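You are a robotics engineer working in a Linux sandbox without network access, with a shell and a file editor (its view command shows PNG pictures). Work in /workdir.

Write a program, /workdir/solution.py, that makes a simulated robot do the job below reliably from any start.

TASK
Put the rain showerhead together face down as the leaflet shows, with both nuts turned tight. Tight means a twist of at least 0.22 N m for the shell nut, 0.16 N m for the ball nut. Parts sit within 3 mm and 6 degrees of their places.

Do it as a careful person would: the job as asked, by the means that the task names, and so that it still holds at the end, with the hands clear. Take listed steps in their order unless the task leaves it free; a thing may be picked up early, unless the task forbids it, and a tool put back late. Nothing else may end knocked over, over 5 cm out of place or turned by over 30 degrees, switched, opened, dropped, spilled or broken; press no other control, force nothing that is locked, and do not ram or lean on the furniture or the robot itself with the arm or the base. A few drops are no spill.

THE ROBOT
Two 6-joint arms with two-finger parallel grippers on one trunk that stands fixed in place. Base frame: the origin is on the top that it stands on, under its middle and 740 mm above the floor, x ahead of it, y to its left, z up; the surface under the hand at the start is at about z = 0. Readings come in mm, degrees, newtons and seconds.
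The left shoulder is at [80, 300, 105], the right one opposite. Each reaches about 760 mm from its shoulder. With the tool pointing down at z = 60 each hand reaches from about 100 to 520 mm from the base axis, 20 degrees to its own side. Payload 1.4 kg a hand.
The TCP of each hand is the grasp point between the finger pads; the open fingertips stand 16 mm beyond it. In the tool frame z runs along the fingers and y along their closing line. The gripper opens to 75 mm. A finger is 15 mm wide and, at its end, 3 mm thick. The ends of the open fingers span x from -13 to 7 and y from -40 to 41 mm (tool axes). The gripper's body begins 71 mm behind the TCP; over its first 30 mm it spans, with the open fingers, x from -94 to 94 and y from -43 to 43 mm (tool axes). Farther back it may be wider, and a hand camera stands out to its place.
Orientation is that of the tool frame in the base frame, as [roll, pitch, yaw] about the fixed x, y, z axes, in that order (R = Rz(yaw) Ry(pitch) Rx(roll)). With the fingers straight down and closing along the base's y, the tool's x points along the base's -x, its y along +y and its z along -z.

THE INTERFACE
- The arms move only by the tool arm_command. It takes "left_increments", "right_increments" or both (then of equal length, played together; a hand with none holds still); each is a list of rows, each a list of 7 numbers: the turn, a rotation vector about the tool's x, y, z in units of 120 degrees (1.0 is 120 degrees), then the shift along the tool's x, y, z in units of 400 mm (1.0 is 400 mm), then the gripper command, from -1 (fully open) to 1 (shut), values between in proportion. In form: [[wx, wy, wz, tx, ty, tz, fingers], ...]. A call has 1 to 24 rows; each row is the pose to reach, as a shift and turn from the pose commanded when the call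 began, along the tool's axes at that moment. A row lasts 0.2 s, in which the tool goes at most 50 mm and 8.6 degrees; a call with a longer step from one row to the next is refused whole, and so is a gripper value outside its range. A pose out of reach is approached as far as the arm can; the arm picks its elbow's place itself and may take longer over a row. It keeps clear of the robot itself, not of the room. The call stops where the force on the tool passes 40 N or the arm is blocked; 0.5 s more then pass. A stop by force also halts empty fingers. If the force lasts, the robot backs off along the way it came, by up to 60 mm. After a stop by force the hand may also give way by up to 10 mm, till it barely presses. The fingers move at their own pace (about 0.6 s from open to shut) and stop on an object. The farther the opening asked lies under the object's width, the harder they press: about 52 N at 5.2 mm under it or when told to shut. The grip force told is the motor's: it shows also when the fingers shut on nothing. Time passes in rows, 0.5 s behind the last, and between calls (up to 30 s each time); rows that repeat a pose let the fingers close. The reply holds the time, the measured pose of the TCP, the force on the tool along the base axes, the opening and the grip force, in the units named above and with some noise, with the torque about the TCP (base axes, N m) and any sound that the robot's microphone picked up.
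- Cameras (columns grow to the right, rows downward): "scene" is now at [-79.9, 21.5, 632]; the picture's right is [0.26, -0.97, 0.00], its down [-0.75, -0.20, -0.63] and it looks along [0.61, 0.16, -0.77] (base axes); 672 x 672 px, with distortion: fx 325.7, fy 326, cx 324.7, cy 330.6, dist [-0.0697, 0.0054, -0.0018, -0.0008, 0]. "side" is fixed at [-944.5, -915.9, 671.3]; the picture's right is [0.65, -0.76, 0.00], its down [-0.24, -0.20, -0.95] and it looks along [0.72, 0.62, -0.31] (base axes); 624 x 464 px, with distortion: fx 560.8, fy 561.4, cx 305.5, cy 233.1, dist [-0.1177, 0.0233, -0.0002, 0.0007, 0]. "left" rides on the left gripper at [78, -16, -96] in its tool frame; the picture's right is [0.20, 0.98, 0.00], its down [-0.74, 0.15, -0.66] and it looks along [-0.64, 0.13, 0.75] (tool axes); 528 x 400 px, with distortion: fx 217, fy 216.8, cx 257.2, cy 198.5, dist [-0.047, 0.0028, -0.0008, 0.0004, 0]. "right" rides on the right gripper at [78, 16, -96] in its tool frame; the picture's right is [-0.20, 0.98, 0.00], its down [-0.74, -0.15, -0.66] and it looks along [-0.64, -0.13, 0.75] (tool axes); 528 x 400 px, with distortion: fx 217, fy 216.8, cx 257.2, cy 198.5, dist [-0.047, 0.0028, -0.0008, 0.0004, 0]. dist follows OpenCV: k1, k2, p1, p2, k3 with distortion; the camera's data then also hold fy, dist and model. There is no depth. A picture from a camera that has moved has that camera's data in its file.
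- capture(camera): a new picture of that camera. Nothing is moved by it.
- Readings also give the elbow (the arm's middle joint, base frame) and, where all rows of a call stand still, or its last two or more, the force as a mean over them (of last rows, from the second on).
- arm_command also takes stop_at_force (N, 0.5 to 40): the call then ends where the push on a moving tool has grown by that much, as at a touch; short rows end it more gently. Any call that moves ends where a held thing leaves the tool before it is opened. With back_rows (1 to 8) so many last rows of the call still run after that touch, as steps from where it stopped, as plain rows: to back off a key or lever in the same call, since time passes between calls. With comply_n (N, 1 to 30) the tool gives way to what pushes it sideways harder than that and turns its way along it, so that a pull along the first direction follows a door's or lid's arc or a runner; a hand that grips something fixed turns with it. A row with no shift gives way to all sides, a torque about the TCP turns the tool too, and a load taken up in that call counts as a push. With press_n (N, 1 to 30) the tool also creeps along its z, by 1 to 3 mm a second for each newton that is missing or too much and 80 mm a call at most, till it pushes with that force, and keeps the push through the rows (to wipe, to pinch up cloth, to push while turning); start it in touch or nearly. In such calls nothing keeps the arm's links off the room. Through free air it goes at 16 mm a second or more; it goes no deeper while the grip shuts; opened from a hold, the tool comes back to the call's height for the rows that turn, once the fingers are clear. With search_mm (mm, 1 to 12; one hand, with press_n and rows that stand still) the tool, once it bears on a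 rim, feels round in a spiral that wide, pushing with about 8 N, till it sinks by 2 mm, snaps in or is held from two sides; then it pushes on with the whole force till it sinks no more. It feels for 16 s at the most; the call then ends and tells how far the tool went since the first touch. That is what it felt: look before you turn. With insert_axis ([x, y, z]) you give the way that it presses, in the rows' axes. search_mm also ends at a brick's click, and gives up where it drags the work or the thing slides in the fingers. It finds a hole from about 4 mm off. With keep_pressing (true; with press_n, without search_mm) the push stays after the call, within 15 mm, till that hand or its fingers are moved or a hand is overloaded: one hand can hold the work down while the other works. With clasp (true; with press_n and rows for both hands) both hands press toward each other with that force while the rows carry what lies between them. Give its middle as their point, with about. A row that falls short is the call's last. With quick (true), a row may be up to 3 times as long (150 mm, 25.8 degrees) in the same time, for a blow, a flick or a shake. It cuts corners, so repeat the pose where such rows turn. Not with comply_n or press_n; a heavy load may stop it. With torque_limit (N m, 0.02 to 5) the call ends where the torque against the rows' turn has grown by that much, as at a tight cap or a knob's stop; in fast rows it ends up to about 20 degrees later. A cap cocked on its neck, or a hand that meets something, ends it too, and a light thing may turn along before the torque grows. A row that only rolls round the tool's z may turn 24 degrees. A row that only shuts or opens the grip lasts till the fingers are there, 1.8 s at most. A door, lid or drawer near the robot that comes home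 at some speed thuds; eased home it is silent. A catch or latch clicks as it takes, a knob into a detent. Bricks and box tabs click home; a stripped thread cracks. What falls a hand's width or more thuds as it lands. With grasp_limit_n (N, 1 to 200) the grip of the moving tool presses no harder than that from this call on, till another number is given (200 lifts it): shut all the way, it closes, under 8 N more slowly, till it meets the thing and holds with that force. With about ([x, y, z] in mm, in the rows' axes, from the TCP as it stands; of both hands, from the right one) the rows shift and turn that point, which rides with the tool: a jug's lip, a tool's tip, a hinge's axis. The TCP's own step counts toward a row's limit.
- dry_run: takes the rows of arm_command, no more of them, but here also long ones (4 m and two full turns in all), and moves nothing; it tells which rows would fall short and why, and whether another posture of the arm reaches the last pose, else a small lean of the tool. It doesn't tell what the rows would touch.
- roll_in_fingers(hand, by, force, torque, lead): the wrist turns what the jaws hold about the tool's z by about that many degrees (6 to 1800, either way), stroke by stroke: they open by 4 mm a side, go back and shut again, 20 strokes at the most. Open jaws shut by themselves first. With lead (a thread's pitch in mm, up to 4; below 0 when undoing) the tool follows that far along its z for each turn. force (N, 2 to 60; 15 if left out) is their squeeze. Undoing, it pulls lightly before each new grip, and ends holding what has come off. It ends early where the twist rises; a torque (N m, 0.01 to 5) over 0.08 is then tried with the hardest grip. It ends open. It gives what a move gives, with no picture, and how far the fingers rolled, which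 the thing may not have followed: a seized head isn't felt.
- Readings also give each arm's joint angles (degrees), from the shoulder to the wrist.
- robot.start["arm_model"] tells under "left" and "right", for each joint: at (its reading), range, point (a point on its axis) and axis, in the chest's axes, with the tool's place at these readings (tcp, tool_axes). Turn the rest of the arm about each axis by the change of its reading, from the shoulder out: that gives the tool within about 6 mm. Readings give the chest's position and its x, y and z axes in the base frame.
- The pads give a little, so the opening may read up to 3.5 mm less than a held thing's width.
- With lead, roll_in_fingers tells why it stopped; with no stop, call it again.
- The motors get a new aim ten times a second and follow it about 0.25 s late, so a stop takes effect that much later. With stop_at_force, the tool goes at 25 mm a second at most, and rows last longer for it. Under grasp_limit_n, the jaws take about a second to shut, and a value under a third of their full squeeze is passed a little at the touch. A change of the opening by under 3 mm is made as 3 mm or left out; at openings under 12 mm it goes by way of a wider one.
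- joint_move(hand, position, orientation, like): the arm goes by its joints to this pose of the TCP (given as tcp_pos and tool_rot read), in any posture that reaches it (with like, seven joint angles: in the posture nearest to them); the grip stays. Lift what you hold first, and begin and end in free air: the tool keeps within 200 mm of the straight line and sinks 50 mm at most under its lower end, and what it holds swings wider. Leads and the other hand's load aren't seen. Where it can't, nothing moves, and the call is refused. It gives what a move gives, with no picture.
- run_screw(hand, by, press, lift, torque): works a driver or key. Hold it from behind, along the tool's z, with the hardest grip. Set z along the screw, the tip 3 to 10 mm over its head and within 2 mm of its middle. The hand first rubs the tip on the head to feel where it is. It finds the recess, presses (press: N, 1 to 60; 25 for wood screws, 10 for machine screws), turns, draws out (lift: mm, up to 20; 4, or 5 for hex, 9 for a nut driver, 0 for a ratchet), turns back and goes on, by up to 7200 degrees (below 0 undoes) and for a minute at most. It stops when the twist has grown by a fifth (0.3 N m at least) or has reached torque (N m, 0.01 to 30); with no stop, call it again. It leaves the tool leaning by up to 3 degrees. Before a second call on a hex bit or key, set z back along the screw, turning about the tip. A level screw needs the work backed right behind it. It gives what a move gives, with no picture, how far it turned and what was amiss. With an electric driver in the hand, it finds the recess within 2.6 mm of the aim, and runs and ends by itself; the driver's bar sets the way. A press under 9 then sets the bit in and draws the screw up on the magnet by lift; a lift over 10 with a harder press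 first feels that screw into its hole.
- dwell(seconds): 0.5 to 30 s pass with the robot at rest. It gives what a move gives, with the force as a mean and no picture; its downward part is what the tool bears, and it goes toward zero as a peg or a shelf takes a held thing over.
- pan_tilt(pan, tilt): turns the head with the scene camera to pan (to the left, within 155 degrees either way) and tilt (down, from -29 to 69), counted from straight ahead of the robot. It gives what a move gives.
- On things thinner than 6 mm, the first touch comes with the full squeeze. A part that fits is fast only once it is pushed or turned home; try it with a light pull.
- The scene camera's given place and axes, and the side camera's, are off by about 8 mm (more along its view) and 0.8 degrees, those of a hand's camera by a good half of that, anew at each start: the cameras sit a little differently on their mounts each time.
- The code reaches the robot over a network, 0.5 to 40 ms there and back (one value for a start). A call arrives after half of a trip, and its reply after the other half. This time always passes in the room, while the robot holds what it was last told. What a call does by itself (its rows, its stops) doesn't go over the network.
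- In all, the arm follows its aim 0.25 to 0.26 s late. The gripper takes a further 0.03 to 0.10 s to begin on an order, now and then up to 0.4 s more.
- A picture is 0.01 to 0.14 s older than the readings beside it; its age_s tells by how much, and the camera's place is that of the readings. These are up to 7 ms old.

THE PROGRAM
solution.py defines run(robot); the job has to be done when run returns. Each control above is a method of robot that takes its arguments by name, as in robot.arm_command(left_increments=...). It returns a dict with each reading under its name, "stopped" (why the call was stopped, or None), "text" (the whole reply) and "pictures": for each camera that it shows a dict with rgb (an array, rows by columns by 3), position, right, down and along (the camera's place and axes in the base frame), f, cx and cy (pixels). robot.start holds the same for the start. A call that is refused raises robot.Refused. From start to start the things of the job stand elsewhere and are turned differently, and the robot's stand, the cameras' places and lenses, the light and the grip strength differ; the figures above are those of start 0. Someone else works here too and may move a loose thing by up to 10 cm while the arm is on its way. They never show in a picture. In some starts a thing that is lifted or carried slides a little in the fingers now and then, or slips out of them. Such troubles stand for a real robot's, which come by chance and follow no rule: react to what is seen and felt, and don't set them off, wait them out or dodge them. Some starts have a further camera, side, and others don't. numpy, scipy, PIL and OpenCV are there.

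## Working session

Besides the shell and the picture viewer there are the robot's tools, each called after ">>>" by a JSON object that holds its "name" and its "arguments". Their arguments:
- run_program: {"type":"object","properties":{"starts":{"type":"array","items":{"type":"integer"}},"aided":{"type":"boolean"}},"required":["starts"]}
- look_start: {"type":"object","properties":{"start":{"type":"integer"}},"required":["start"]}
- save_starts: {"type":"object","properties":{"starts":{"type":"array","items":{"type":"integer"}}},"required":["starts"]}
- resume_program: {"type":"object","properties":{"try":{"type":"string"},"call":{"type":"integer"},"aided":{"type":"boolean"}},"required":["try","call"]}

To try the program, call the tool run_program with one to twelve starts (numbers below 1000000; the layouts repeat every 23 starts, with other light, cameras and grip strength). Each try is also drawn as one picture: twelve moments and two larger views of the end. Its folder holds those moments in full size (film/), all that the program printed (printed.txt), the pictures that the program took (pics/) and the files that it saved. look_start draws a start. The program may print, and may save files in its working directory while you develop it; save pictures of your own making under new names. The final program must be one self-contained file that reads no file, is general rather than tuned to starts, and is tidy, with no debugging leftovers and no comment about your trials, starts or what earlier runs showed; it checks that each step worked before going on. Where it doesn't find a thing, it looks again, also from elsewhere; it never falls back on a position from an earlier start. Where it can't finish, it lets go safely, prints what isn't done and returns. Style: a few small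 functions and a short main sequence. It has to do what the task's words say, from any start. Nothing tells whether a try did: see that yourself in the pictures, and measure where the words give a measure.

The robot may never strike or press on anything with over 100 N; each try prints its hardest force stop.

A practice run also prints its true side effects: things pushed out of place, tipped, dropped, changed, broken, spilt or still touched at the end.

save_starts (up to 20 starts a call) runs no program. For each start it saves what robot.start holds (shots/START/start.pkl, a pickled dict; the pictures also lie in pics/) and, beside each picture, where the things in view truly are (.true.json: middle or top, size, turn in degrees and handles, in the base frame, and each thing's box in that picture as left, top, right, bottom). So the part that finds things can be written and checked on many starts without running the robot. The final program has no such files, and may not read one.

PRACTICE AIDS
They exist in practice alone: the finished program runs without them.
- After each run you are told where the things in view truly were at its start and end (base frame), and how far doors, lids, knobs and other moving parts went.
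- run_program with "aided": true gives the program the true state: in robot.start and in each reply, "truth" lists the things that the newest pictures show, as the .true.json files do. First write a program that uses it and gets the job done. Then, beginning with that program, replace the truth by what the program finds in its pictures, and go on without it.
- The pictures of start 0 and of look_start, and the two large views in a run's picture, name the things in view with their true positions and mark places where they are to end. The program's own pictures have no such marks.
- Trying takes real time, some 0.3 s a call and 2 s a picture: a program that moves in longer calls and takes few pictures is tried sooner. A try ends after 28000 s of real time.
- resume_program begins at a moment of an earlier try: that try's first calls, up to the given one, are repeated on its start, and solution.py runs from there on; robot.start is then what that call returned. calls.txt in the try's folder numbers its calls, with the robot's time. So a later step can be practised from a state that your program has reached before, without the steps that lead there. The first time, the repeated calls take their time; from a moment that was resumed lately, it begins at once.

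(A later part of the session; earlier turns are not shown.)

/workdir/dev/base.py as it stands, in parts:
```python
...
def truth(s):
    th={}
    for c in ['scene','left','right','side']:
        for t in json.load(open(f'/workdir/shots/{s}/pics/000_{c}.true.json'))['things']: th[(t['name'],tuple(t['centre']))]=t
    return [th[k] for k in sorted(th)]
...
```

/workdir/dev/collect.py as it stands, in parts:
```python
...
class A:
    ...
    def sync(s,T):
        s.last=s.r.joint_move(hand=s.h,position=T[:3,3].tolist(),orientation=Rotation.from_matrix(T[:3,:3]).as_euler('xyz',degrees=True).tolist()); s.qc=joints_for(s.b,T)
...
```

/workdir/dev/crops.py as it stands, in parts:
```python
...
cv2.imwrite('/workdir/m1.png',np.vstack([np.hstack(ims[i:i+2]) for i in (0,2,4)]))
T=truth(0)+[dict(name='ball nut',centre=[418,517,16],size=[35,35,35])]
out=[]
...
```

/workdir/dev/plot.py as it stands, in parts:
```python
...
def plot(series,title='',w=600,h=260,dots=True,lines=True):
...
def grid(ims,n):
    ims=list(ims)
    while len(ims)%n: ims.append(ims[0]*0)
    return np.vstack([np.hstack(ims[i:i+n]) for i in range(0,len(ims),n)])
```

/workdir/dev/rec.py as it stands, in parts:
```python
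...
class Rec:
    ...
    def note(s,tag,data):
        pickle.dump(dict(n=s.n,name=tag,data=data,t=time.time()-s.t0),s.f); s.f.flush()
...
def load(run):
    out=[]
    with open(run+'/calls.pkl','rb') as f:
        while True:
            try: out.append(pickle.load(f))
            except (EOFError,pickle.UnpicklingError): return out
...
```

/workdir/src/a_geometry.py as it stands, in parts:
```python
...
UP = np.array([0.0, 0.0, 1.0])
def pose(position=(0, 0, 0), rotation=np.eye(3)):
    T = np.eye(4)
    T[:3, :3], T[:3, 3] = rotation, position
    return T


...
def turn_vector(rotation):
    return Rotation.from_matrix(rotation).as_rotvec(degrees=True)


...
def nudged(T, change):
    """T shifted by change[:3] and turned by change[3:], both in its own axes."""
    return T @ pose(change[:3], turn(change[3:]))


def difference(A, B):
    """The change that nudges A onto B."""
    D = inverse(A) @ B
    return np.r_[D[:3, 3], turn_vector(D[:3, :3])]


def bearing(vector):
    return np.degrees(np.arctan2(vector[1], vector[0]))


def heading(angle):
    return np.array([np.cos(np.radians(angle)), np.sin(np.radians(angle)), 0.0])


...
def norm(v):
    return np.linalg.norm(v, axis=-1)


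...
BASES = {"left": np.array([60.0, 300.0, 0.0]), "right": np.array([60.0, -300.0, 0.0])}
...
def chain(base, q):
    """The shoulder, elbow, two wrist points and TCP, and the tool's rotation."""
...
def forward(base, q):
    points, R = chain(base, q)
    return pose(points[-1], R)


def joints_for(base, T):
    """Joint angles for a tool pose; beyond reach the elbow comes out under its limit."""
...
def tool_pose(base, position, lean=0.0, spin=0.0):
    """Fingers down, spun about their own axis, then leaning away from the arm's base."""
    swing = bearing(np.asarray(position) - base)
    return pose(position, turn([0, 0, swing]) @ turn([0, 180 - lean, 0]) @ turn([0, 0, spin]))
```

```bash
cd /workdir; python - <<'E'
import pickle,cv2,numpy as np,sys
sys.path[:0]=['dev','src']
from plot import grid
d=pickle.load(open('runs/005_start0/log.pkl','rb'))
L=d['log']
ims=[L[i]['pic']['rgb'][...,::-1] for i in (1,4,7,10,13,16,19,22,25)]
cv2.imwrite('m1.png',grid(ims,3))
for i in (1,4,7,10,13,16,19,22,25): print(L[i]['read']['left_tcp_pos'],L[i]['read']['left_tool_rot'])
E
```

```text
[335.3, 763.0, 74.5] [179.6, 22.9, -121.1]
[310.0, 646.7, 52.4] [179.5, 1.3, -126.5]
[476.9, 555.8, 75.3] [-179.9, 11.5, -148.0]
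[504.7, 460.4, 77.0] [-180.0, 10.9, -159.7]
[238.1, 449.7, 46.9] [179.7, 0.1, -139.2]
[526.2, 319.4, 44.3] [-179.5, 4.2, -177.2]
[366.8, 174.9, 111.4] [-179.3, 1.0, 156.8]
[506.6, 61.7, 47.2] [-179.1, 13.8, 151.5]
[248.8, -10.3, 58.2] [-178.9, 1.9, 120.6]
```

View /workdir/m1.png

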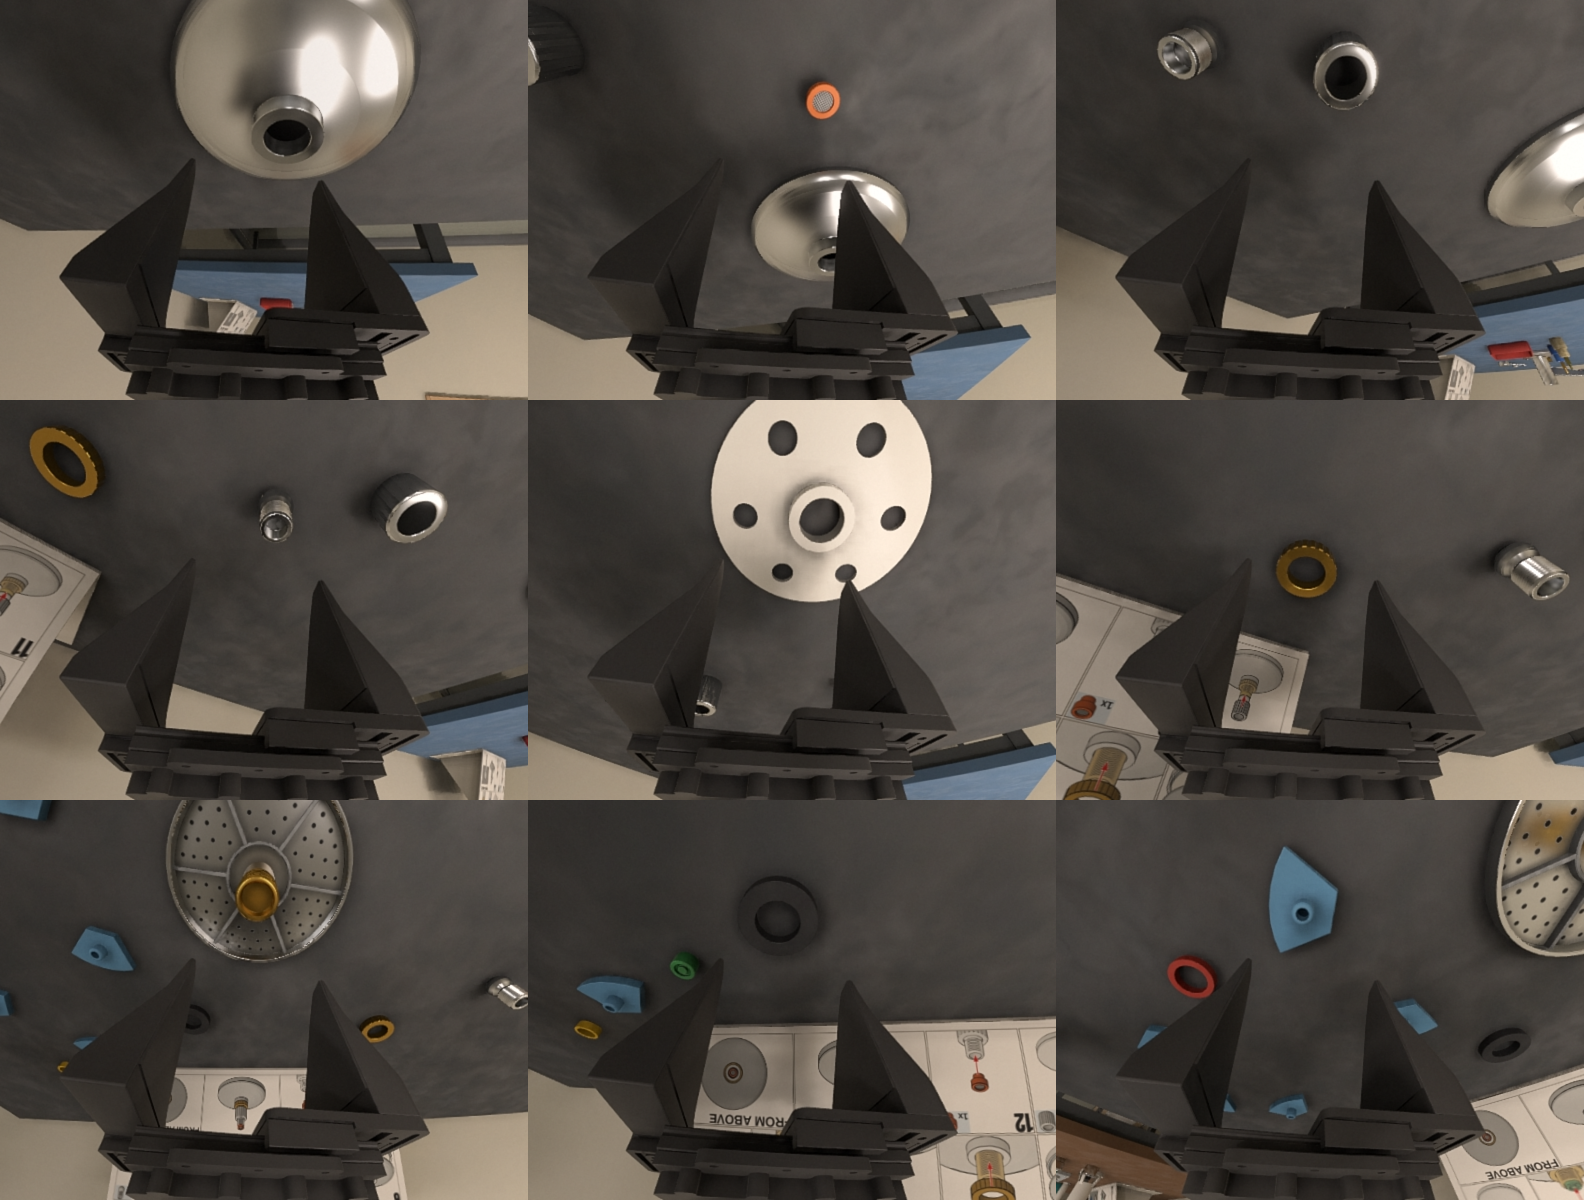

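```bash
cd /workdir; cat > dev/fr2.py <<'E'
import sys; sys.path[:0]=['dev','src']
from a_geometry import *
from rec import load
from plot import *
np.set_printoptions(precision=2,suppress=True,linewidth=160)
ims=[]
for s in (1,5,22):
    L=load(f'runs/009_start{s}')
    for h in ('left','right'):
        M=[e['data'] for e in L if e['name']=='move' and e['data']['hand']==h]
        R=[]
        for m in M:
            qs=np.array(m['qs'])
            if len(qs)<4 or np.abs(qs[-1]-qs[-3]).max()>1e-6: continue
            d=np.diff(qs,axis=0); k=np.where(np.abs(d).max(1)>1e-6)[0]
            if not len(k): continue
            P,_=chain(np.zeros(3),np.r_[0,m['q'][1:]])
            R.append(np.r_[d[k[-1]],qs[-1]-m['q'],P[3,0]-P[0,0],P[3,0]-P[1,0],P[4,0]-P[2,0]])
        R=np.array(R)
        out=[]
        for j in range(6):
            p=R[:,j]>.7; n=R[:,j]<-.7
            out.append([np.median(R[p,6+j]),np.median(R[n,6+j]),R[p,6+j].std()])
            if h=='left': ims.append(plot([(R[:,j],np.clip(R[:,6+j],-3,3))],f'{s} {h} j{j} lag vs last step',w=300,h=240,lines=False))
        print(s,h,np.array(out).T.round(2).tolist())
cv2.imwrite('m1.png',grid(ims,6))
E
python dev/fr2.py; sed -n 1,12p runs/009_start1/calls.txt | cut -c1-250
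```

```text
1 left [[0.4, 0.88, 0.89, 0.79, 0.69, 0.66], [-0.32, -0.72, -1.7, -0.83, -0.61, -0.9], [0.27, 0.4, 0.54, 0.41, 0.17, 0.42]]
1 right [[0.29, 1.01, 0.66, 1.02, 0.56, 0.32], [-0.46, -0.63, -1.62, -0.89, -0.69, -0.64], [0.41, 0.43, 0.53, 0.5, 0.18, 0.36]]
5 left [[0.3, 0.81, 0.87, 0.73, 0.78, 0.65], [-0.41, -0.71, -0.9, -1.02, -0.62, -0.75], [0.15, 0.29, 0.24, 0.26, 0.15, 0.21]]
5 right [[0.2, 0.86, 0.77, 0.83, 0.79, 0.79], [-0.27, -0.55, -1.07, -1.0, -0.69, -0.81], [0.2, 0.21, 0.21, 0.19, 0.18, 0.18]]
22 left [[0.25, 0.95, 0.76, 0.71, 0.67, 0.67], [-0.29, -0.72, -0.93, -0.95, -0.72, -0.62], [0.26, 0.25, 0.26, 0.28, 0.19, 0.22]]
22 right [[0.17, 0.77, 0.73, 0.74, 0.65, 0.65], [-0.05, -0.62, -1.02, -1.02, -0.61, -0.74], [0.15, 0.17, 0.17, 0.27, 0.14, 0.19]]
1 1.1 s joint_move
2 2.9 s arm_command
3 4.2 s arm_command
4 4.2 s capture
5 5.7 s arm_command
6 5.7 s capture
7 7.6 s arm_command
8 7.6 s capture
9 9.2 s arm_command
10 9.2 s capture
11 11.1 s arm_command
12 13.4 s arm_command
```

View /workdir/m1.png

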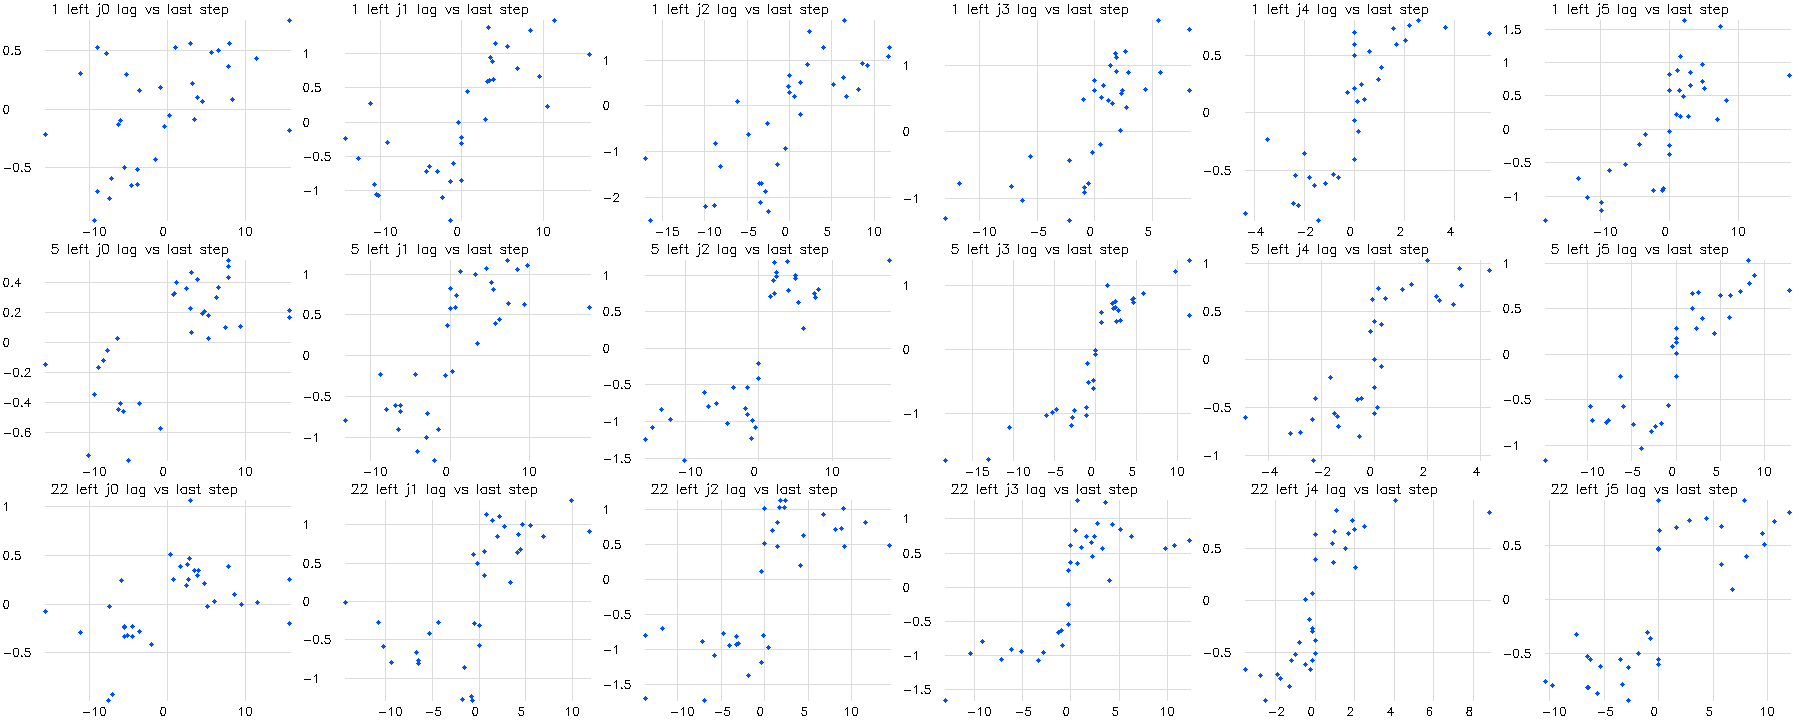

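```bash
cd /workdir; cat > dev/fine.py <<'E'
import sys; sys.path[:0]=['/workdir/dev','/workdir/src']
from a_geometry import *
from rec import Rec
from collect import A
def tau(a):
    q=a.q; T=forward(a.b,q); J=np.zeros((6,6))
    for j in range(6):
        U=forward(a.b,q+np.eye(6)[j]*.01); J[:,j]=np.r_[(U[:3,3]-T[:3,3])/1000,np.radians(turn_vector(U[:3,:3]@T[:3,:3].T))]/np.radians(.01)
    return J.T@np.r_[a.last[a.h+'_wrist_force'],a.last[a.h+'_moment']]
def rows(a,qs):
    T0=forward(a.b,a.qc); R=[]
    for q in qs:
        d=difference(T0,forward(a.b,q)); R.append(np.r_[d[3:]/120,d[:3]/400,a.g].tolist())
    a.last=a.r.arm_command(**{a.h+'_increments':R}); a.qc=qs[-1]
def run(robot):
    r=Rec(robot); a=A(r,'left')
    T=tool_pose(a.b,[330,200,130]); q0=joints_for(a.b,T); sg=np.array([1,-1,1,-1,1,1])
    for mode in ('jm','ac','ac3'):
        a.sync(forward(a.b,q0-4*sg)); a.sync(forward(a.b,q0-1*sg)); a.sync(T)
        for k in list(range(1,26))+list(range(24,-20,-1)):
            q=q0+.1*k*sg
            if mode=='jm': a.sync(forward(a.b,q))
            else: rows(a,[q]*(1 if mode=='ac' else 3))
            r.note('f',dict(mode=mode,k=k,aim=q-q0,q=a.q-q0,tau=tau(a),t=a.last['clock']))
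        print(a.last['text'])
E
cat > solution.py <<'E'
import sys; sys.path.insert(0,'/workdir/dev')
from fine import run
E
```

```text
(no output)
```

>>> {"name": "run_program", "arguments": {"starts": [1]}}

```text
start 1: the program ran to its end; ended at 183 s after 216 calls; force stops 0; side effects: none; picture: runs/010_start1/film.png
truly, at the start (base frame, mm): face plate middle [368.0, 69.0, 38.0], turned -60.0 degrees; nozzle pad middle [301.0, -132.0, 10.0], turned -76.0 degrees; nozzle pad middle [158.0, 47.0, 10.0], turned 119.0 degrees; nozzle pad middle [194.0, -121.0, 10.0], turned 92.0 degrees; nozzle pad middle [537.0, -209.0, 10.0], turned -102.0 degrees; nozzle pad middle [416.0, -200.0, 10.0], turned 145.0 degrees; nozzle pad middle [398.0, -322.0, 10.0], turned -143.0 degrees; jet ring middle [525.0, 80.0, 4.0], turned -48.0 degrees; spreader disc middle [354.0, 293.0, 7.0], turned -109.0 degrees; stem seal middle [510.0, -59.0, 4.0], turned 15.0 degrees; back shell middle [582.0, 466.0, 17.0], turned 133.0 degrees; flow limiter middle [314.0, -330.0, 6.0], turned -12.0 degrees; ball seat middle [504.0, -271.0, 5.0], turned 93.0 degrees; ball joint middle [511.0, 149.0, 20.0], turned -79.0 degrees; inlet strainer middle [238.0, 405.0, 8.0], turned -73.0 degrees; shell nut middle [574.0, 294.0, 5.0], turned 38.0 degrees
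truly, at the end (base frame, mm): face plate middle [368.0, 69.0, 38.0], turned -60.0 degrees; nozzle pad middle [301.0, -132.0, 10.0], turned -76.0 degrees; nozzle pad middle [158.0, 47.0, 10.0], turned 119.0 degrees; nozzle pad middle [194.0, -121.0, 10.0], turned 92.0 degrees; nozzle pad middle [537.0, -209.0, 10.0], turned -102.0 degrees; nozzle pad middle [416.0, -200.0, 10.0], turned 145.0 degrees; nozzle pad middle [398.0, -322.0, 10.0], turned -143.0 degrees; jet ring middle [525.0, 80.0, 4.0], turned -48.0 degrees; spreader disc middle [354.0, 293.0, 7.0], turned -109.0 degrees; stem seal middle [510.0, -59.0, 4.0], turned 15.0 degrees; back shell middle [582.0, 466.0, 17.0], turned 133.0 degrees; flow limiter middle [314.0, -330.0, 6.0], turned -12.0 degrees; ball seat middle [504.0, -271.0, 5.0], turned 93.0 degrees; ball joint middle [511.0, 149.0, 20.0], turned -79.0 degrees; inlet strainer middle [238.0, 405.0, 8.0], turned -73.0 degrees; shell nut middle [574.0, 294.0, 5.0], turned 38.0 degrees
clock: 51.9
left_tcp_pos: [326.9, 197.0, 129.7]
left_tool_rot: [178.7, -1.4, 159.7]
left_wrist_force: [-6.6, 3.4, -3.4]
left_moment: [-0.1, -0.01, -0.06]
left_finger_gap: 75.1
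left_gripper_force: 0.1
left_joint angles: [21.6, 14.0, 0.0, 88.0, 79.4, 91.2, 1.3]
left_elbow: [138.1, 269.1, 361.1]
right_tcp_pos: [397.8, -293.7, 125.3]
right_tool_rot: [179.4, -0.5, 179.9]
right_wrist_force: [-0.7, 0.7, 0.1]
right_moment: [-0.04, 0.01, 0.04]
right_finger_gap: 75.1
right_gripper_force: 0.0
right_joint angles: [0.7, 25.2, 0.0, 73.7, 81.5, 89.4, 0.8]
right_elbow: [193.0, -298.0, 344.1]
chest position: [0.1, -0.2, 105.1]
chest axes: [[1.0, 0.0, 0.0], [0.0, 1.0, 0.0], [0.0, 0.0, 1.0]]
head pan, tilt: [8.4, 49.6]
clock: 103.8
left_tcp_pos: [326.4, 196.7, 129.4]
left_tool_rot: [178.7, -1.6, 159.7]
left_wrist_force: [-5.8, 4.6, -5.1]
left_moment: [-0.06, -0.04, -0.05]
left_finger_gap: 75.1
left_gripper_force: 0.0
left_joint angles: [21.7, 14.1, 0.0, 88.0, 79.5, 91.2, 1.4]
left_elbow: [137.8, 269.1, 360.9]
right_tcp_pos: [397.8, -293.7, 125.3]
right_tool_rot: [179.4, -0.5, 179.9]
right_wrist_force: [0.2, -0.2, 0.4]
right_moment: [-0.01, -0.01, 0.03]
right_finger_gap: 75.1
right_gripper_force: 0.1
right_joint angles: [0.7, 25.2, 0.0, 73.7, 81.5, 89.4, 0.8]
right_elbow: [193.0, -298.0, 344.1]
left joints allow a turn about the tool's z of: [120.0, -120.0]
chest position: [0.1, -0.2, 105.1]
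chest axes: [[1.0, 0.0, 0.0], [0.0, 1.0, 0.0], [0.0, 0.0, 1.0]]
head pan, tilt: [8.4, 49.6]
clock: 183.1
left_tcp_pos: [326.1, 197.9, 130.4]
left_tool_rot: [178.8, -1.2, 159.5]
left_wrist_force: [-5.3, 3.6, -3.2]
left_mean force: [-5.0, 3.33, -3.13]
left_moment: [-0.12, 0.0, -0.09]
left_finger_gap: 75.1
left_gripper_force: 0.0
left_joint angles: [21.5, 13.6, 0.0, 88.4, 79.3, 91.2, 1.1]
left_elbow: [135.9, 270.1, 361.9]
right_tcp_pos: [397.8, -293.7, 125.3]
right_tool_rot: [179.4, -0.5, 179.9]
right_wrist_force: [-0.2, 0.6, -0.8]
right_mean force: [0.08, -0.03, 0.16]
right_moment: [0.0, 0.03, 0.01]
right_finger_gap: 75.1
right_gripper_force: 0.0
right_joint angles: [0.7, 25.2, 0.0, 73.7, 81.5, 89.4, 0.8]
right_elbow: [193.0, -298.0, 344.1]
left joints allow a turn about the tool's z of: [120.0, -120.0]
chest position: [0.1, -0.2, 105.1]
chest axes: [[1.0, 0.0, 0.0], [0.0, 1.0, 0.0], [0.0, 0.0, 1.0]]
head pan, tilt: [8.4, 49.6]
```

```bash
cd /workdir; cat > dev/fr3.py <<'E'
import sys; sys.path[:0]=['dev','src']
from a_geometry import *
from rec import load
from plot import *
L=[e['data'] for e in load(sys.argv[1]) if e['name']=='f']
ims=[]
for what in ('lag','tau','lag-tau'):
  for j in range(6):
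    S=[]
    for mode in ('jm','ac','ac3'):
        M=[m for m in L if m['mode']==mode]
        lag=np.array([m['aim'][j]-m['q'][j] for m in M]); tau=np.array([m['tau'][j] for m in M])
        S.append((np.arange(len(M)),lag) if what=='lag' else (np.arange(len(M)),tau) if what=='tau' else (lag,tau))
    ims.append(plot(S,f'j{j} {what}',w=320,h=300,lines=what!='lag-tau'))
cv2.imwrite('m1.png',grid(ims,6))
E
python dev/fr3.py runs/010_start1
```

```text
(no output)
```

View /workdir/m1.png

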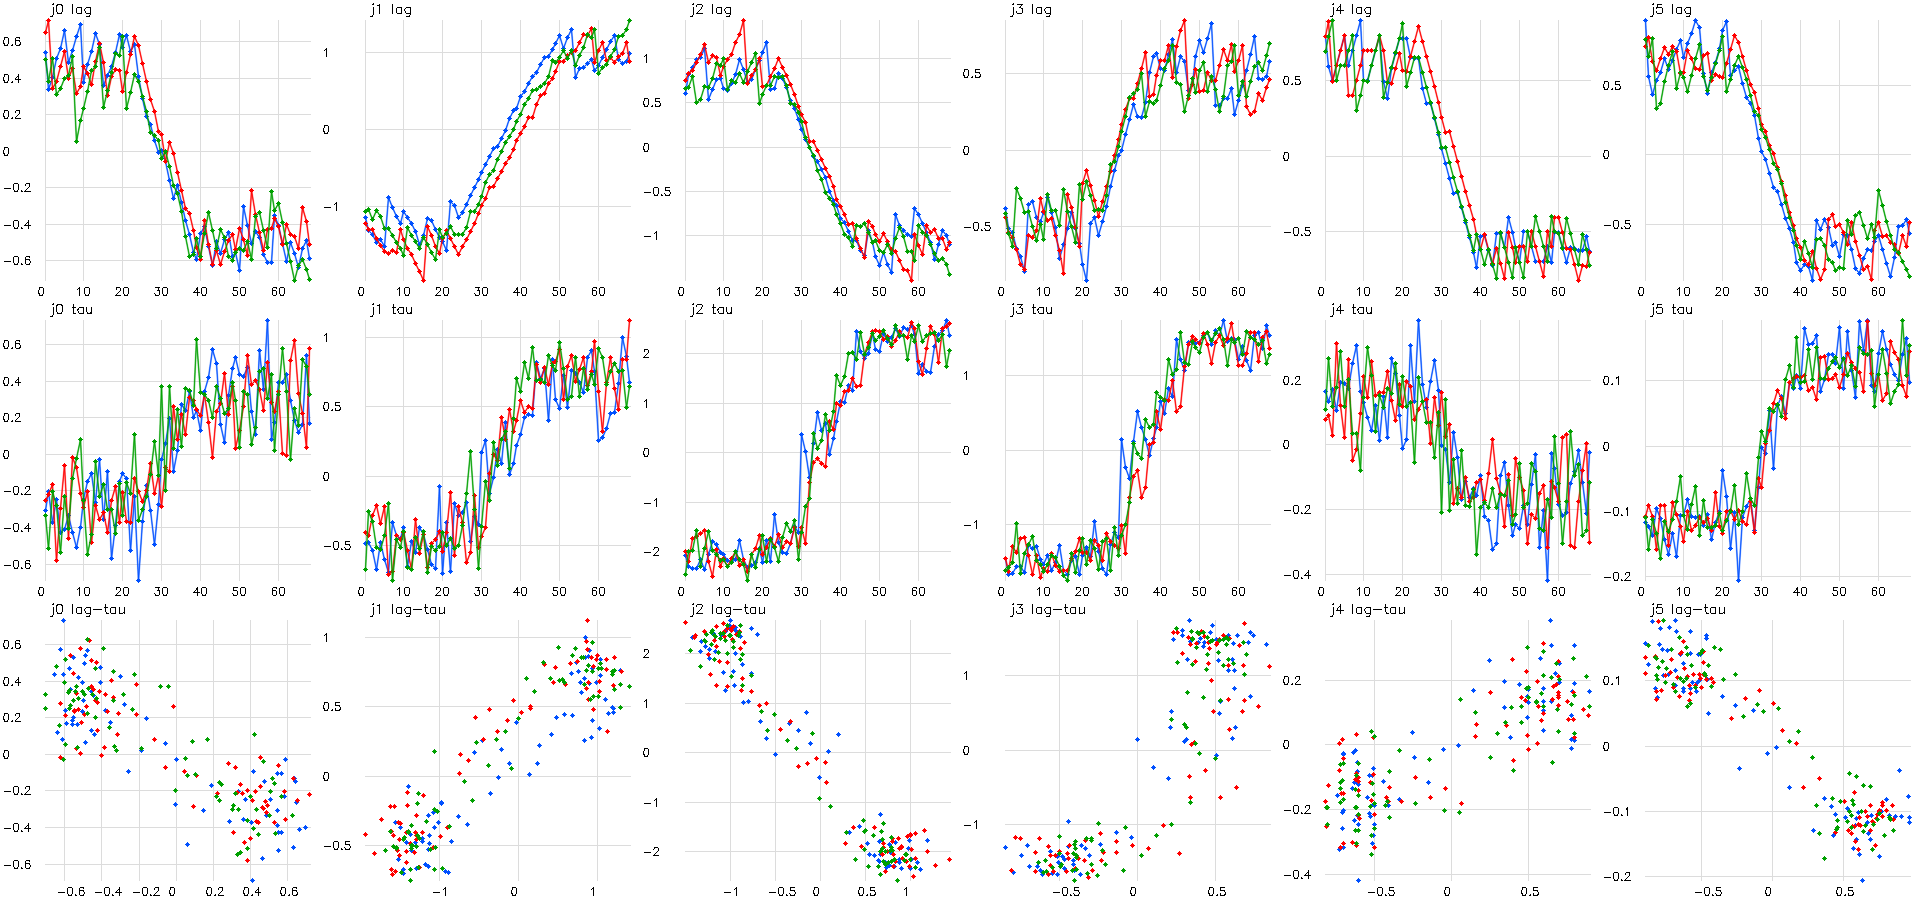

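```bash
cd /workdir
python - <<'E'
import sys; sys.path[:0]=['dev','src']
from base import truth
from a_geometry import *
from plot import grid
ims=[]
col={'face plate':(90,90,90),'nozzle pad':(255,120,0),'jet ring':(0,0,0),'spreader disc':(200,200,200),'stem seal':(0,0,255),'back shell':(150,100,150),'flow limiter':(0,160,0),'ball seat':(0,220,220),'ball joint':(255,0,255),'inlet strainer':(0,120,255),'shell nut':(0,110,150),'ball nut':(120,0,0)}
for s in range(23):
    T=truth(s); im=np.full((400,230,3),255,np.uint8); f=lambda p:(int((p[0]+100)/4),int(230-p[1]/4))
    for b in BASES.values(): cv2.circle(im,f(b),10,(0,0,0),1); cv2.circle(im,f(b),112,(200,200,200),1)
    cv2.circle(im,f((230,0)),19,(0,200,0),1)
    for t in T: cv2.circle(im,f(t['centre']),int(max(t['size'][:2])/8)+1,col.get(t['name'],(0,0,0)),-1)
    cv2.putText(im,str(s),(5,20),0,.6,(0,0,0)); im[:,-1]=0; im[-1]=0; ims.append(im)
    print(s,[(t['name'][:10],int(norm((np.array(t['centre'])-BASES['left'])[:2]))) for t in T if t['name'] in('face plate','shell nut','ball nut','back shell','ball joint','spreader disc')])
cv2.imwrite('m1.png',grid(ims,8))
E
```

```text
0 [('back shell', 503), ('ball joint', 437), ('face plate', 285), ('shell nut', 464), ('spreader d', 194)]
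1 [('back shell', 547), ('ball joint', 475), ('face plate', 385), ('shell nut', 514), ('spreader d', 294)]
2 [('back shell', 384), ('ball joint', 461), ('face plate', 595), ('shell nut', 535), ('spreader d', 252)]
3 [('back shell', 598), ('ball joint', 554), ('face plate', 344), ('shell nut', 512), ('spreader d', 347)]
4 [('back shell', 403), ('ball joint', 328), ('face plate', 400), ('shell nut', 455), ('spreader d', 193)]
5 [('back shell', 306), ('ball joint', 406), ('face plate', 364), ('shell nut', 165), ('spreader d', 266)]
6 [('back shell', 560), ('ball joint', 267), ('face plate', 442), ('shell nut', 158), ('spreader d', 263)]
7 [('back shell', 659), ('ball joint', 419), ('face plate', 264), ('shell nut', 430), ('spreader d', 341)]
8 [('back shell', 415), ('ball joint', 293), ('face plate', 330), ('shell nut', 462), ('spreader d', 188)]
9 [('back shell', 597), ('ball joint', 504), ('face plate', 306), ('shell nut', 391), ('spreader d', 320)]
10 [('back shell', 600), ('ball joint', 492), ('face plate', 301), ('shell nut', 436), ('spreader d', 182)]
11 [('back shell', 423), ('ball joint', 558), ('face plate', 537), ('shell nut', 410), ('spreader d', 422)]
12 [('back shell', 559), ('ball joint', 466), ('face plate', 299), ('shell nut', 432), ('spreader d', 304)]
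13 [('back shell', 652), ('ball joint', 353), ('face plate', 362), ('shell nut', 173), ('spreader d', 246)]
14 [('back shell', 766), ('ball joint', 585), ('face plate', 417), ('shell nut', 502), ('spreader d', 406)]
15 [('back shell', 531), ('ball joint', 549), ('face plate', 345), ('shell nut', 533), ('spreader d', 207)]
16 [('back shell', 639), ('ball joint', 555), ('face plate', 391), ('shell nut', 217), ('spreader d', 240)]
17 [('back shell', 298), ('ball joint', 252), ('face plate', 401), ('shell nut', 541), ('spreader d', 169)]
18 [('back shell', 559), ('ball joint', 270), ('face plate', 241), ('shell nut', 420), ('spreader d', 194)]
19 [('back shell', 703), ('ball joint', 573), ('face plate', 479), ('shell nut', 629), ('spreader d', 238)]
20 [('back shell', 506), ('ball joint', 510), ('face plate', 342), ('shell nut', 523), ('spreader d', 372)]
21 [('back shell', 749), ('ball joint', 613), ('face plate', 413), ('shell nut', 472), ('spreader d', 371)]
22 [('back shell', 397), ('ball joint', 469), ('face plate', 450), ('shell nut', 511), ('spreader d', 310)]
```

View /workdir/m1.png

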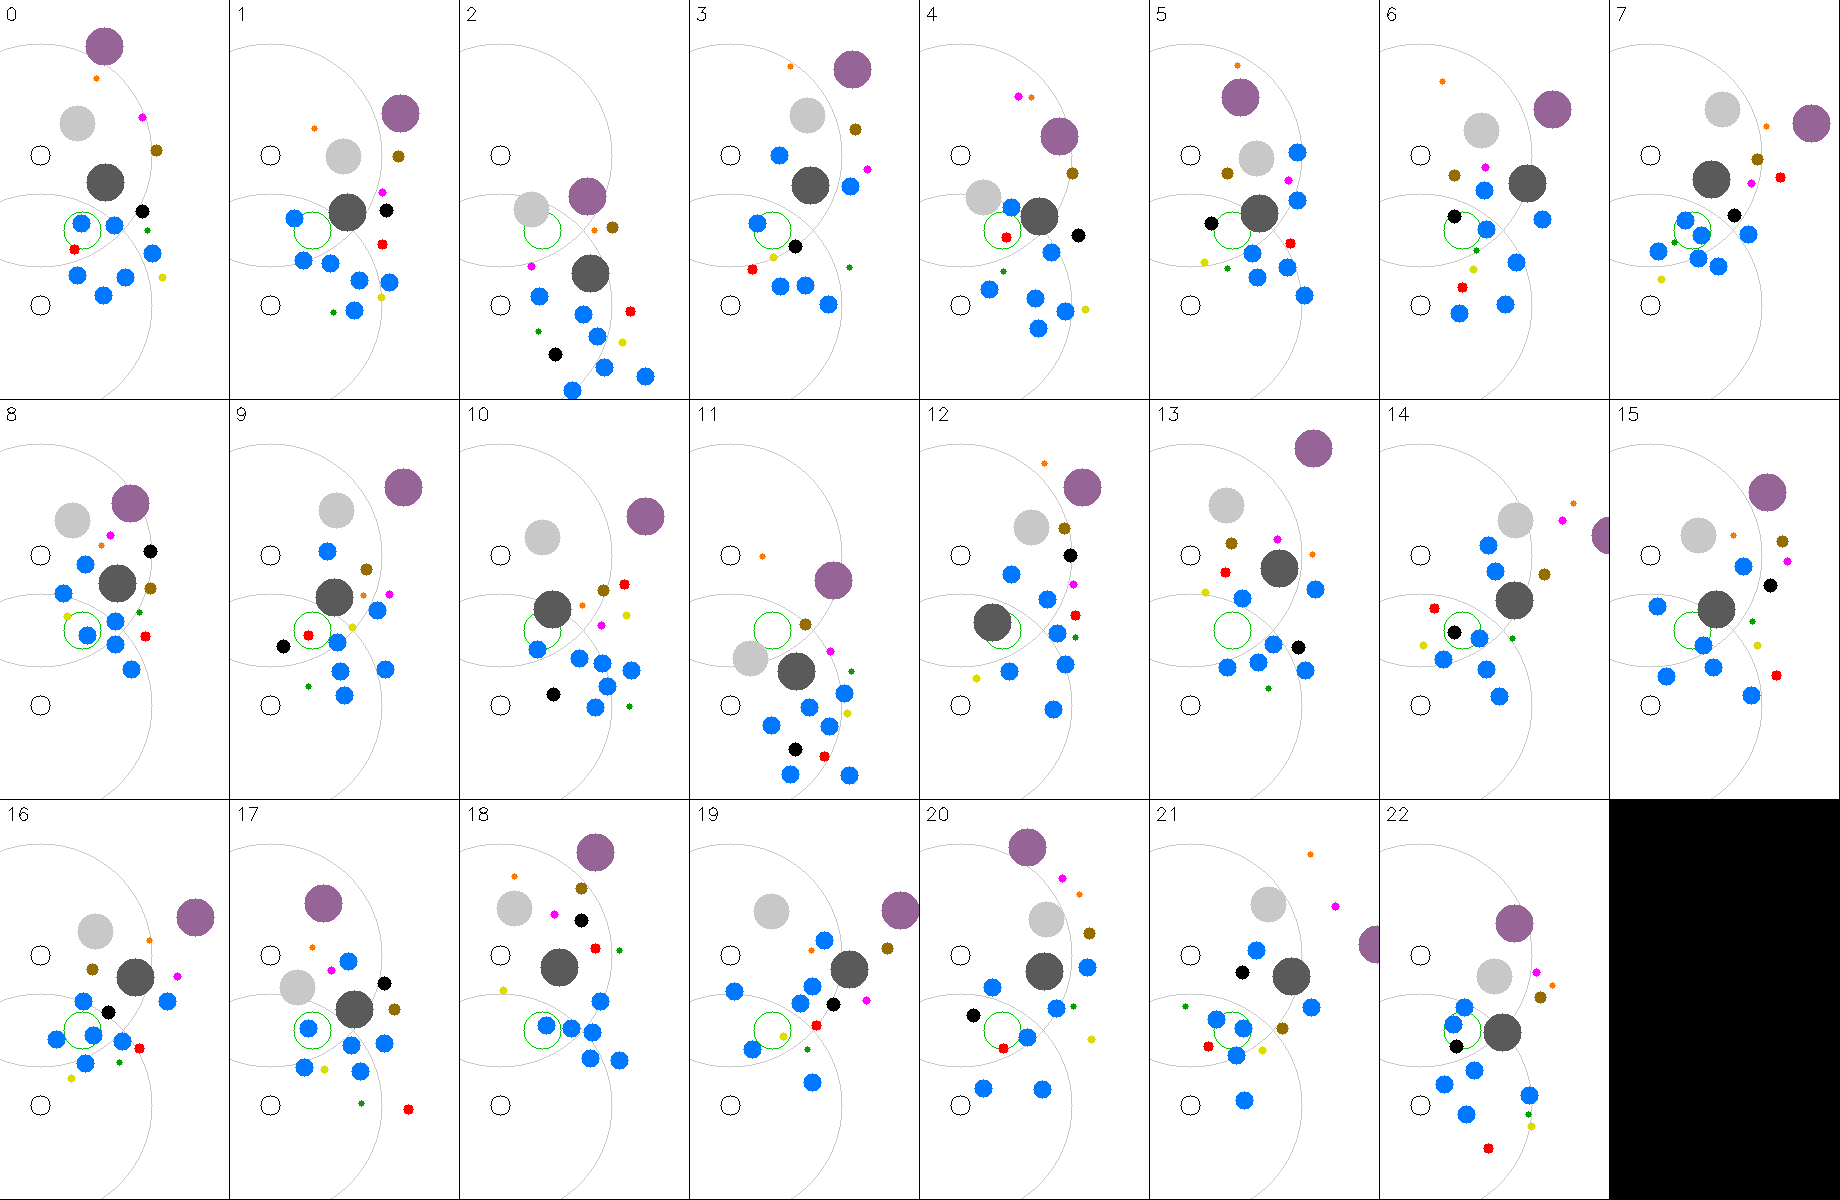

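```bash
cd /workdir; cat > dev/mot.py <<'E'
import sys; sys.path[:0]=['/workdir/dev','/workdir/src']
from a_geometry import *
FRICTION = np.array([0.35, 0.9, 0.9, 0.7, 0.6, 0.6])
class Arm:
    def __init__(self, robot, hand):
        self.robot, self.hand, self.base = robot, hand, BASES[hand]
        self.fingers = -1.0
        self.lead = np.array([-FRICTION, FRICTION])
        self.read(robot.start)
        self.aim = self.q
    def read(self, reply):
        self.reply = reply
        R = Rotation.from_euler("xyz", reply[self.hand + "_tool_rot"], degrees=True).as_matrix()
        self.T = pose(reply[self.hand + "_tcp_pos"], R)
        self.q = joints_for(self.base, self.T)
        self.gap = reply[self.hand + "_finger_gap"]
    def led(self, q, side):
        return q + self.lead.mean(0) + side * (self.lead[1] - self.lead[0]) / 2
    def jump(self, aim):
        T = forward(self.base, aim)
        self.read(self.robot.joint_move(hand=self.hand, position=T[:3, 3].tolist(), orientation=Rotation.from_matrix(T[:3, :3]).as_euler("xyz", degrees=True).tolist()))
        self.aim = aim
    def play(self, aims, **options):
        for first in range(0, len(aims), 24):
            start = forward(self.base, self.aim)
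            steps = [difference(start, forward(self.base, q)) for q in aims[first:first + 24]]
            rows = [[*(d[3:] / 120), *(d[:3] / 400), self.fingers] for d in steps]
            self.read(self.robot.arm_command(**{self.hand + "_increments": np.array(rows).tolist()}, **options))
            self.aim = aims[first:first + 24][-1]
            if self.reply["stopped"]:
                print('STOP', self.reply["stopped"]); return False
        return True
    def follow(self, path, hold=1, learn=True, **options):
        path = np.vstack([self.q, path])
        sides = np.sign(np.diff(path, axis=0)) * (np.ptp(path, axis=0) > 0.15)
        aims = [self.led(path[0], 0.7 * sides[0])] + [self.led(q, s) for q, s in zip(path[1:], sides)]
        ok = self.play(aims + aims[-1:] * hold, **options)
        if learn and ok:
            for j in np.flatnonzero((self.q - path[0]) * sides[-1] > 0.5):
                self.lead[int(sides[-1][j] > 0), j] += 0.35 * np.clip(path[-1][j] - self.q[j], -0.6, 0.6)
        self.robot.note('follow', dict(hand=self.hand, path=path, aim=self.aim, q=self.q, learn=learn))
        return ok
    def swing(self, T):
        q = joints_for(self.base, T)
        n = int(np.ceil(max(norm(T[:3, 3] - self.T[:3, 3]) / 40, np.abs(q - self.q).max() / 8))) + 2
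        self.follow([self.q + (q - self.q) * (1 - np.cos(np.pi * k / n)) / 2 for k in range(1, n + 1)], quick=True)
    def line(self, T, step=12, **options):
        d = difference(self.T, T)
        n = int(np.ceil(max(norm(d[:3]) / step, norm(d[3:]) / 5))) + 1
        self.follow([joints_for(self.base, nudged(self.T, d * k / n)) for k in range(1, n + 1)], **options)
    def grip(self, gap, force=200):
        self.fingers = 1 - gap / 37.5
        self.play([self.aim] * 5, grasp_limit_n=force)
E
cat > dev/x1.py <<'E'
from mot import *
from rec import Rec
np.set_printoptions(precision=1,suppress=True,linewidth=170)
def run(robot):
    r=Rec(robot); a=Arm(r,'left'); b=Arm(r,'right')
    def th(n): return [t for t in r.truth if t['name']==n][0]
    def look(*ns):
        r.capture(camera='scene'); r.capture(camera='left'); r.capture(camera='right'); r.dwell(seconds=.5)
        print(r.n,'tcp',a.T[:3,3],'gap',a.gap,a.reply['left_gripper_force'],'F',a.reply['left_wrist_force'],a.reply['left_moment'],[(t['name'],t['centre'],t['yaw'],t['tilt']) for t in r.truth if t['name'] in ns])
    def tp(p,lean=0,spin=0): return tool_pose(a.base,p,lean,spin)
    P=np.array(th('face plate')['centre'])*[1,1,0]; N=np.array(th('shell nut')['centre'])*[1,1,0]
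    for x in (a,b): x.jump(joints_for(x.base,tool_pose(x.base,x.base+[230,0,150])))
    S=np.array([230,0,0.])
    b.swing(tool_pose(b.base,b.base+heading(bearing(S-b.base))*190+UP*110,25))
    a.swing(tp(P+UP*125)); look('face plate')
    a.line(tp(P+UP*66)); look('face plate')
    a.grip(0,40); look('face plate')
    a.line(tp(P+UP*125)); look('face plate')
    a.swing(tp(S+UP*125)); look('face plate')
    a.line(tp(S+UP*64),learn=False); look('face plate')
    a.grip(75); a.line(tp(S+UP*130)); look('face plate')
    a.swing(tp(N+UP*130)); a.line(tp(N+UP*40)); look('shell nut')
    for z in (25,20,15,10):
        a.line(tp(N+UP*z),learn=False); print(z,a.T[:3,3],a.reply['left_wrist_force'])
    a.line(tp(N+UP*(a.T[2,3]+3)))
    a.grip(0,30); look('shell nut')
    a.line(tp(N+UP*130)); a.swing(tp(S+UP*115)); 
    for k in range(3):
        look('shell nut','face plate')
        d=np.array(th('face plate')['centre'])+[0,0,38+5.5+4]-th('shell nut')['centre']
        a.line(pose(d)@a.T)
    look('shell nut','face plate')
    a.play([a.aim]*3,press_n=5,search_mm=4); print(a.reply['text'][:600]); look('shell nut','face plate')
    for k in range(3):
        a.read(r.roll_in_fingers(hand='left',by=720,force=20,torque=.25,lead=2)); print(a.reply['text']); look('shell nut','face plate')
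E
cat > solution.py <<'E'
import sys; sys.path.insert(0,'/workdir/dev')
from x1 import run
E
```

```text
(no output)
```

>>> {"name": "run_program", "arguments": {"starts": [13], "aided": true}}

```text
start 13: the program ran to its end; ended at 186 s after 96 calls; force stops 0; side effects: rain face is still touched; rain nut is still touched; picture: runs/011_start13/film.png
truly, at the start (base frame, mm): face plate middle [418.0, 245.0, 38.0], turned -14.0 degrees; nozzle pad middle [269.0, 127.0, 10.0], turned 145.0 degrees; nozzle pad middle [332.0, -129.0, 10.0], turned 88.0 degrees; nozzle pad middle [211.0, -151.0, 10.0], turned -127.0 degrees; nozzle pad middle [562.0, 162.0, 10.0], turned 153.0 degrees; nozzle pad middle [393.0, -59.0, 10.0], turned -95.0 degrees; nozzle pad middle [522.0, -162.0, 10.0], turned 8.0 degrees; jet ring middle [492.0, -71.0, 4.0], turned 59.0 degrees; spreader disc middle [204.0, 500.0, 7.0], turned 125.0 degrees; stem seal middle [201.0, 232.0, 4.0], turned 120.0 degrees; back shell middle [553.0, 727.0, 17.0], turned 141.0 degrees; flow limiter middle [373.0, -234.0, 6.0], turned -136.0 degrees; ball seat middle [120.0, 149.0, 5.0], turned -25.0 degrees; ball joint middle [408.0, 361.0, 20.0], turned 119.0 degrees; inlet strainer middle [548.0, 304.0, 8.0], turned -42.0 degrees; shell nut middle [227.0, 347.0, 5.0], turned 40.0 degrees
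truly, at the end (base frame, mm): face plate middle [229.0, 16.0, 39.0], turned -66.0 degrees; nozzle pad middle [269.0, 127.0, 10.0], turned 145.0 degrees; nozzle pad middle [332.0, -129.0, 10.0], turned 88.0 degrees; nozzle pad middle [211.0, -151.0, 10.0], turned -127.0 degrees; nozzle pad middle [562.0, 162.0, 10.0], turned 153.0 degrees; nozzle pad middle [393.0, -59.0, 10.0], turned -95.0 degrees; nozzle pad middle [522.0, -162.0, 10.0], turned 8.0 degrees; jet ring middle [492.0, -71.0, 4.0], turned 59.0 degrees; spreader disc middle [204.0, 500.0, 7.0], turned 125.0 degrees; stem seal middle [201.0, 232.0, 4.0], turned 120.0 degrees; back shell middle [553.0, 727.0, 17.0], turned 141.0 degrees; flow limiter middle [373.0, -234.0, 6.0], turned -136.0 degrees; ball seat middle [120.0, 149.0, 5.0], turned -25.0 degrees; inlet strainer middle [548.0, 304.0, 8.0], turned -42.0 degrees; shell nut middle [229.0, 16.0, 62.0], turned -38.0 degrees; ball nut middle [548.0, 569.0, 16.0], turned 2.0 degrees
inger_gap: 75.0
right_gripper_force: 0.0
right_joint angles: [60.6, -33.2, 0.0, 132.0, 56.1, 90.3, -1.0]
right_elbow: [-0.9, -409.0, 326.1]
chest position: [0.0, -0.1, 104.8]
chest axes: [[1.0, 0.0, 0.0], [0.0, 1.0, 0.0], [0.0, 0.0, 1.0]]
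head pan, tilt: [22.3, 55.2]
fingers rolled: 1.0
strokes: 1
stopped: the grip shut on nothing
86 tcp [231.8  -9.8  91.2] gap 25.8 15.6 F [0.4, -0.4, 0.8] [0.03, -0.02, 0.03] [('face plate', [228.0, 17.0, 38.0], -66.0, 0), ('shell nut', [228.0, 17.0, 60.0], -38.0, 0)]
clock: 168.3
left_tcp_pos: [234.3, -5.6, 88.5]
left_tool_rot: [-179.6, 0.0, 52.5]
left_wrist_force: [2.8, -4.3, 3.0]
left_moment: [-0.04, -0.02, 0.09]
left_finger_gap: 26.2
left_gripper_force: 16.7
left_joint angles: [66.4, 22.5, 0.0, 85.8, 72.1, 89.7, -61.0]
left_elbow: [108.1, 188.9, 348.9]
right_tcp_pos: [154.5, -136.5, 111.5]
right_tool_rot: [-179.2, 25.1, -118.3]
right_wrist_force: [4.3, 0.9, 3.3]
right_moment: [-0.07, 0.09, 0.07]
right_finger_gap: 75.0
right_gripper_force: 0.0
right_joint angles: [60.6, -33.2, 0.0, 132.1, 56.1, 90.3, -1.0]
right_elbow: [-0.9, -409.0, 326.1]
chest position: [0.0, -0.1, 104.8]
chest axes: [[1.0, 0.0, 0.0], [0.0, 1.0, 0.0], [0.0, 0.0, 1.0]]
head pan, tilt: [22.3, 55.2]
fingers rolled: 3.0
strokes: 3
stopped: the arm has no room for the strokes
91 tcp [234.3  -5.6  88.5] gap 26.2 16.7 F [2.8, -4.3, 3.0] [-0.04, -0.02, 0.09] [('face plate', [229.0, 16.0, 38.0], -66.0, 0), ('shell nut', [229.0, 16.0, 60.0], -38.0, 0)]
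clock: 184.6
left_tcp_pos: [236.3, -7.2, 86.9]
left_tool_rot: [-179.6, -0.2, 51.9]
left_wrist_force: [3.8, -5.5, 0.6]
left_mean force: [3.6, -5.76, 1.07]
left_moment: [-0.15, -0.11, 0.06]
left_finger_gap: 33.4
left_gripper_force: 15.5
left_joint angles: [66.4, 23.1, 0.0, 85.4, 71.9, 90.0, -61.7]
left_elbow: [108.9, 187.2, 348.2]
right_tcp_pos: [154.5, -136.5, 111.5]
right_tool_rot: [-179.2, 25.1, -118.3]
right_wrist_force: [3.4, 1.3, 4.0]
right_mean force: [3.62, 1.09, 3.6]
right_moment: [-0.06, 0.08, 0.1]
right_finger_gap: 75.0
right_gripper_force: 0.0
right_joint angles: [60.6, -33.2, 0.0, 132.1, 56.1, 90.3, -1.0]
right_elbow: [-0.9, -409.0, 326.1]
chest position: [0.0, -0.1, 104.8]
chest axes: [[1.0, 0.0, 0.0], [0.0, 1.0, 0.0], [0.0, 0.0, 1.0]]
head pan, tilt: [22.3, 55.2]
fingers rolled: 0.0
strokes: 0
stopped: the grip shut on nothing
96 tcp [236.3  -7.2  86.9] gap 33.4 15.5 F [3.8, -5.5, 0.6] [-0.15, -0.11, 0.06] [('face plate', [229.0, 16.0, 39.0], -66.0, 1), ('shell nut', [229.0, 16.0, 62.0], -38.0, 1)]
```

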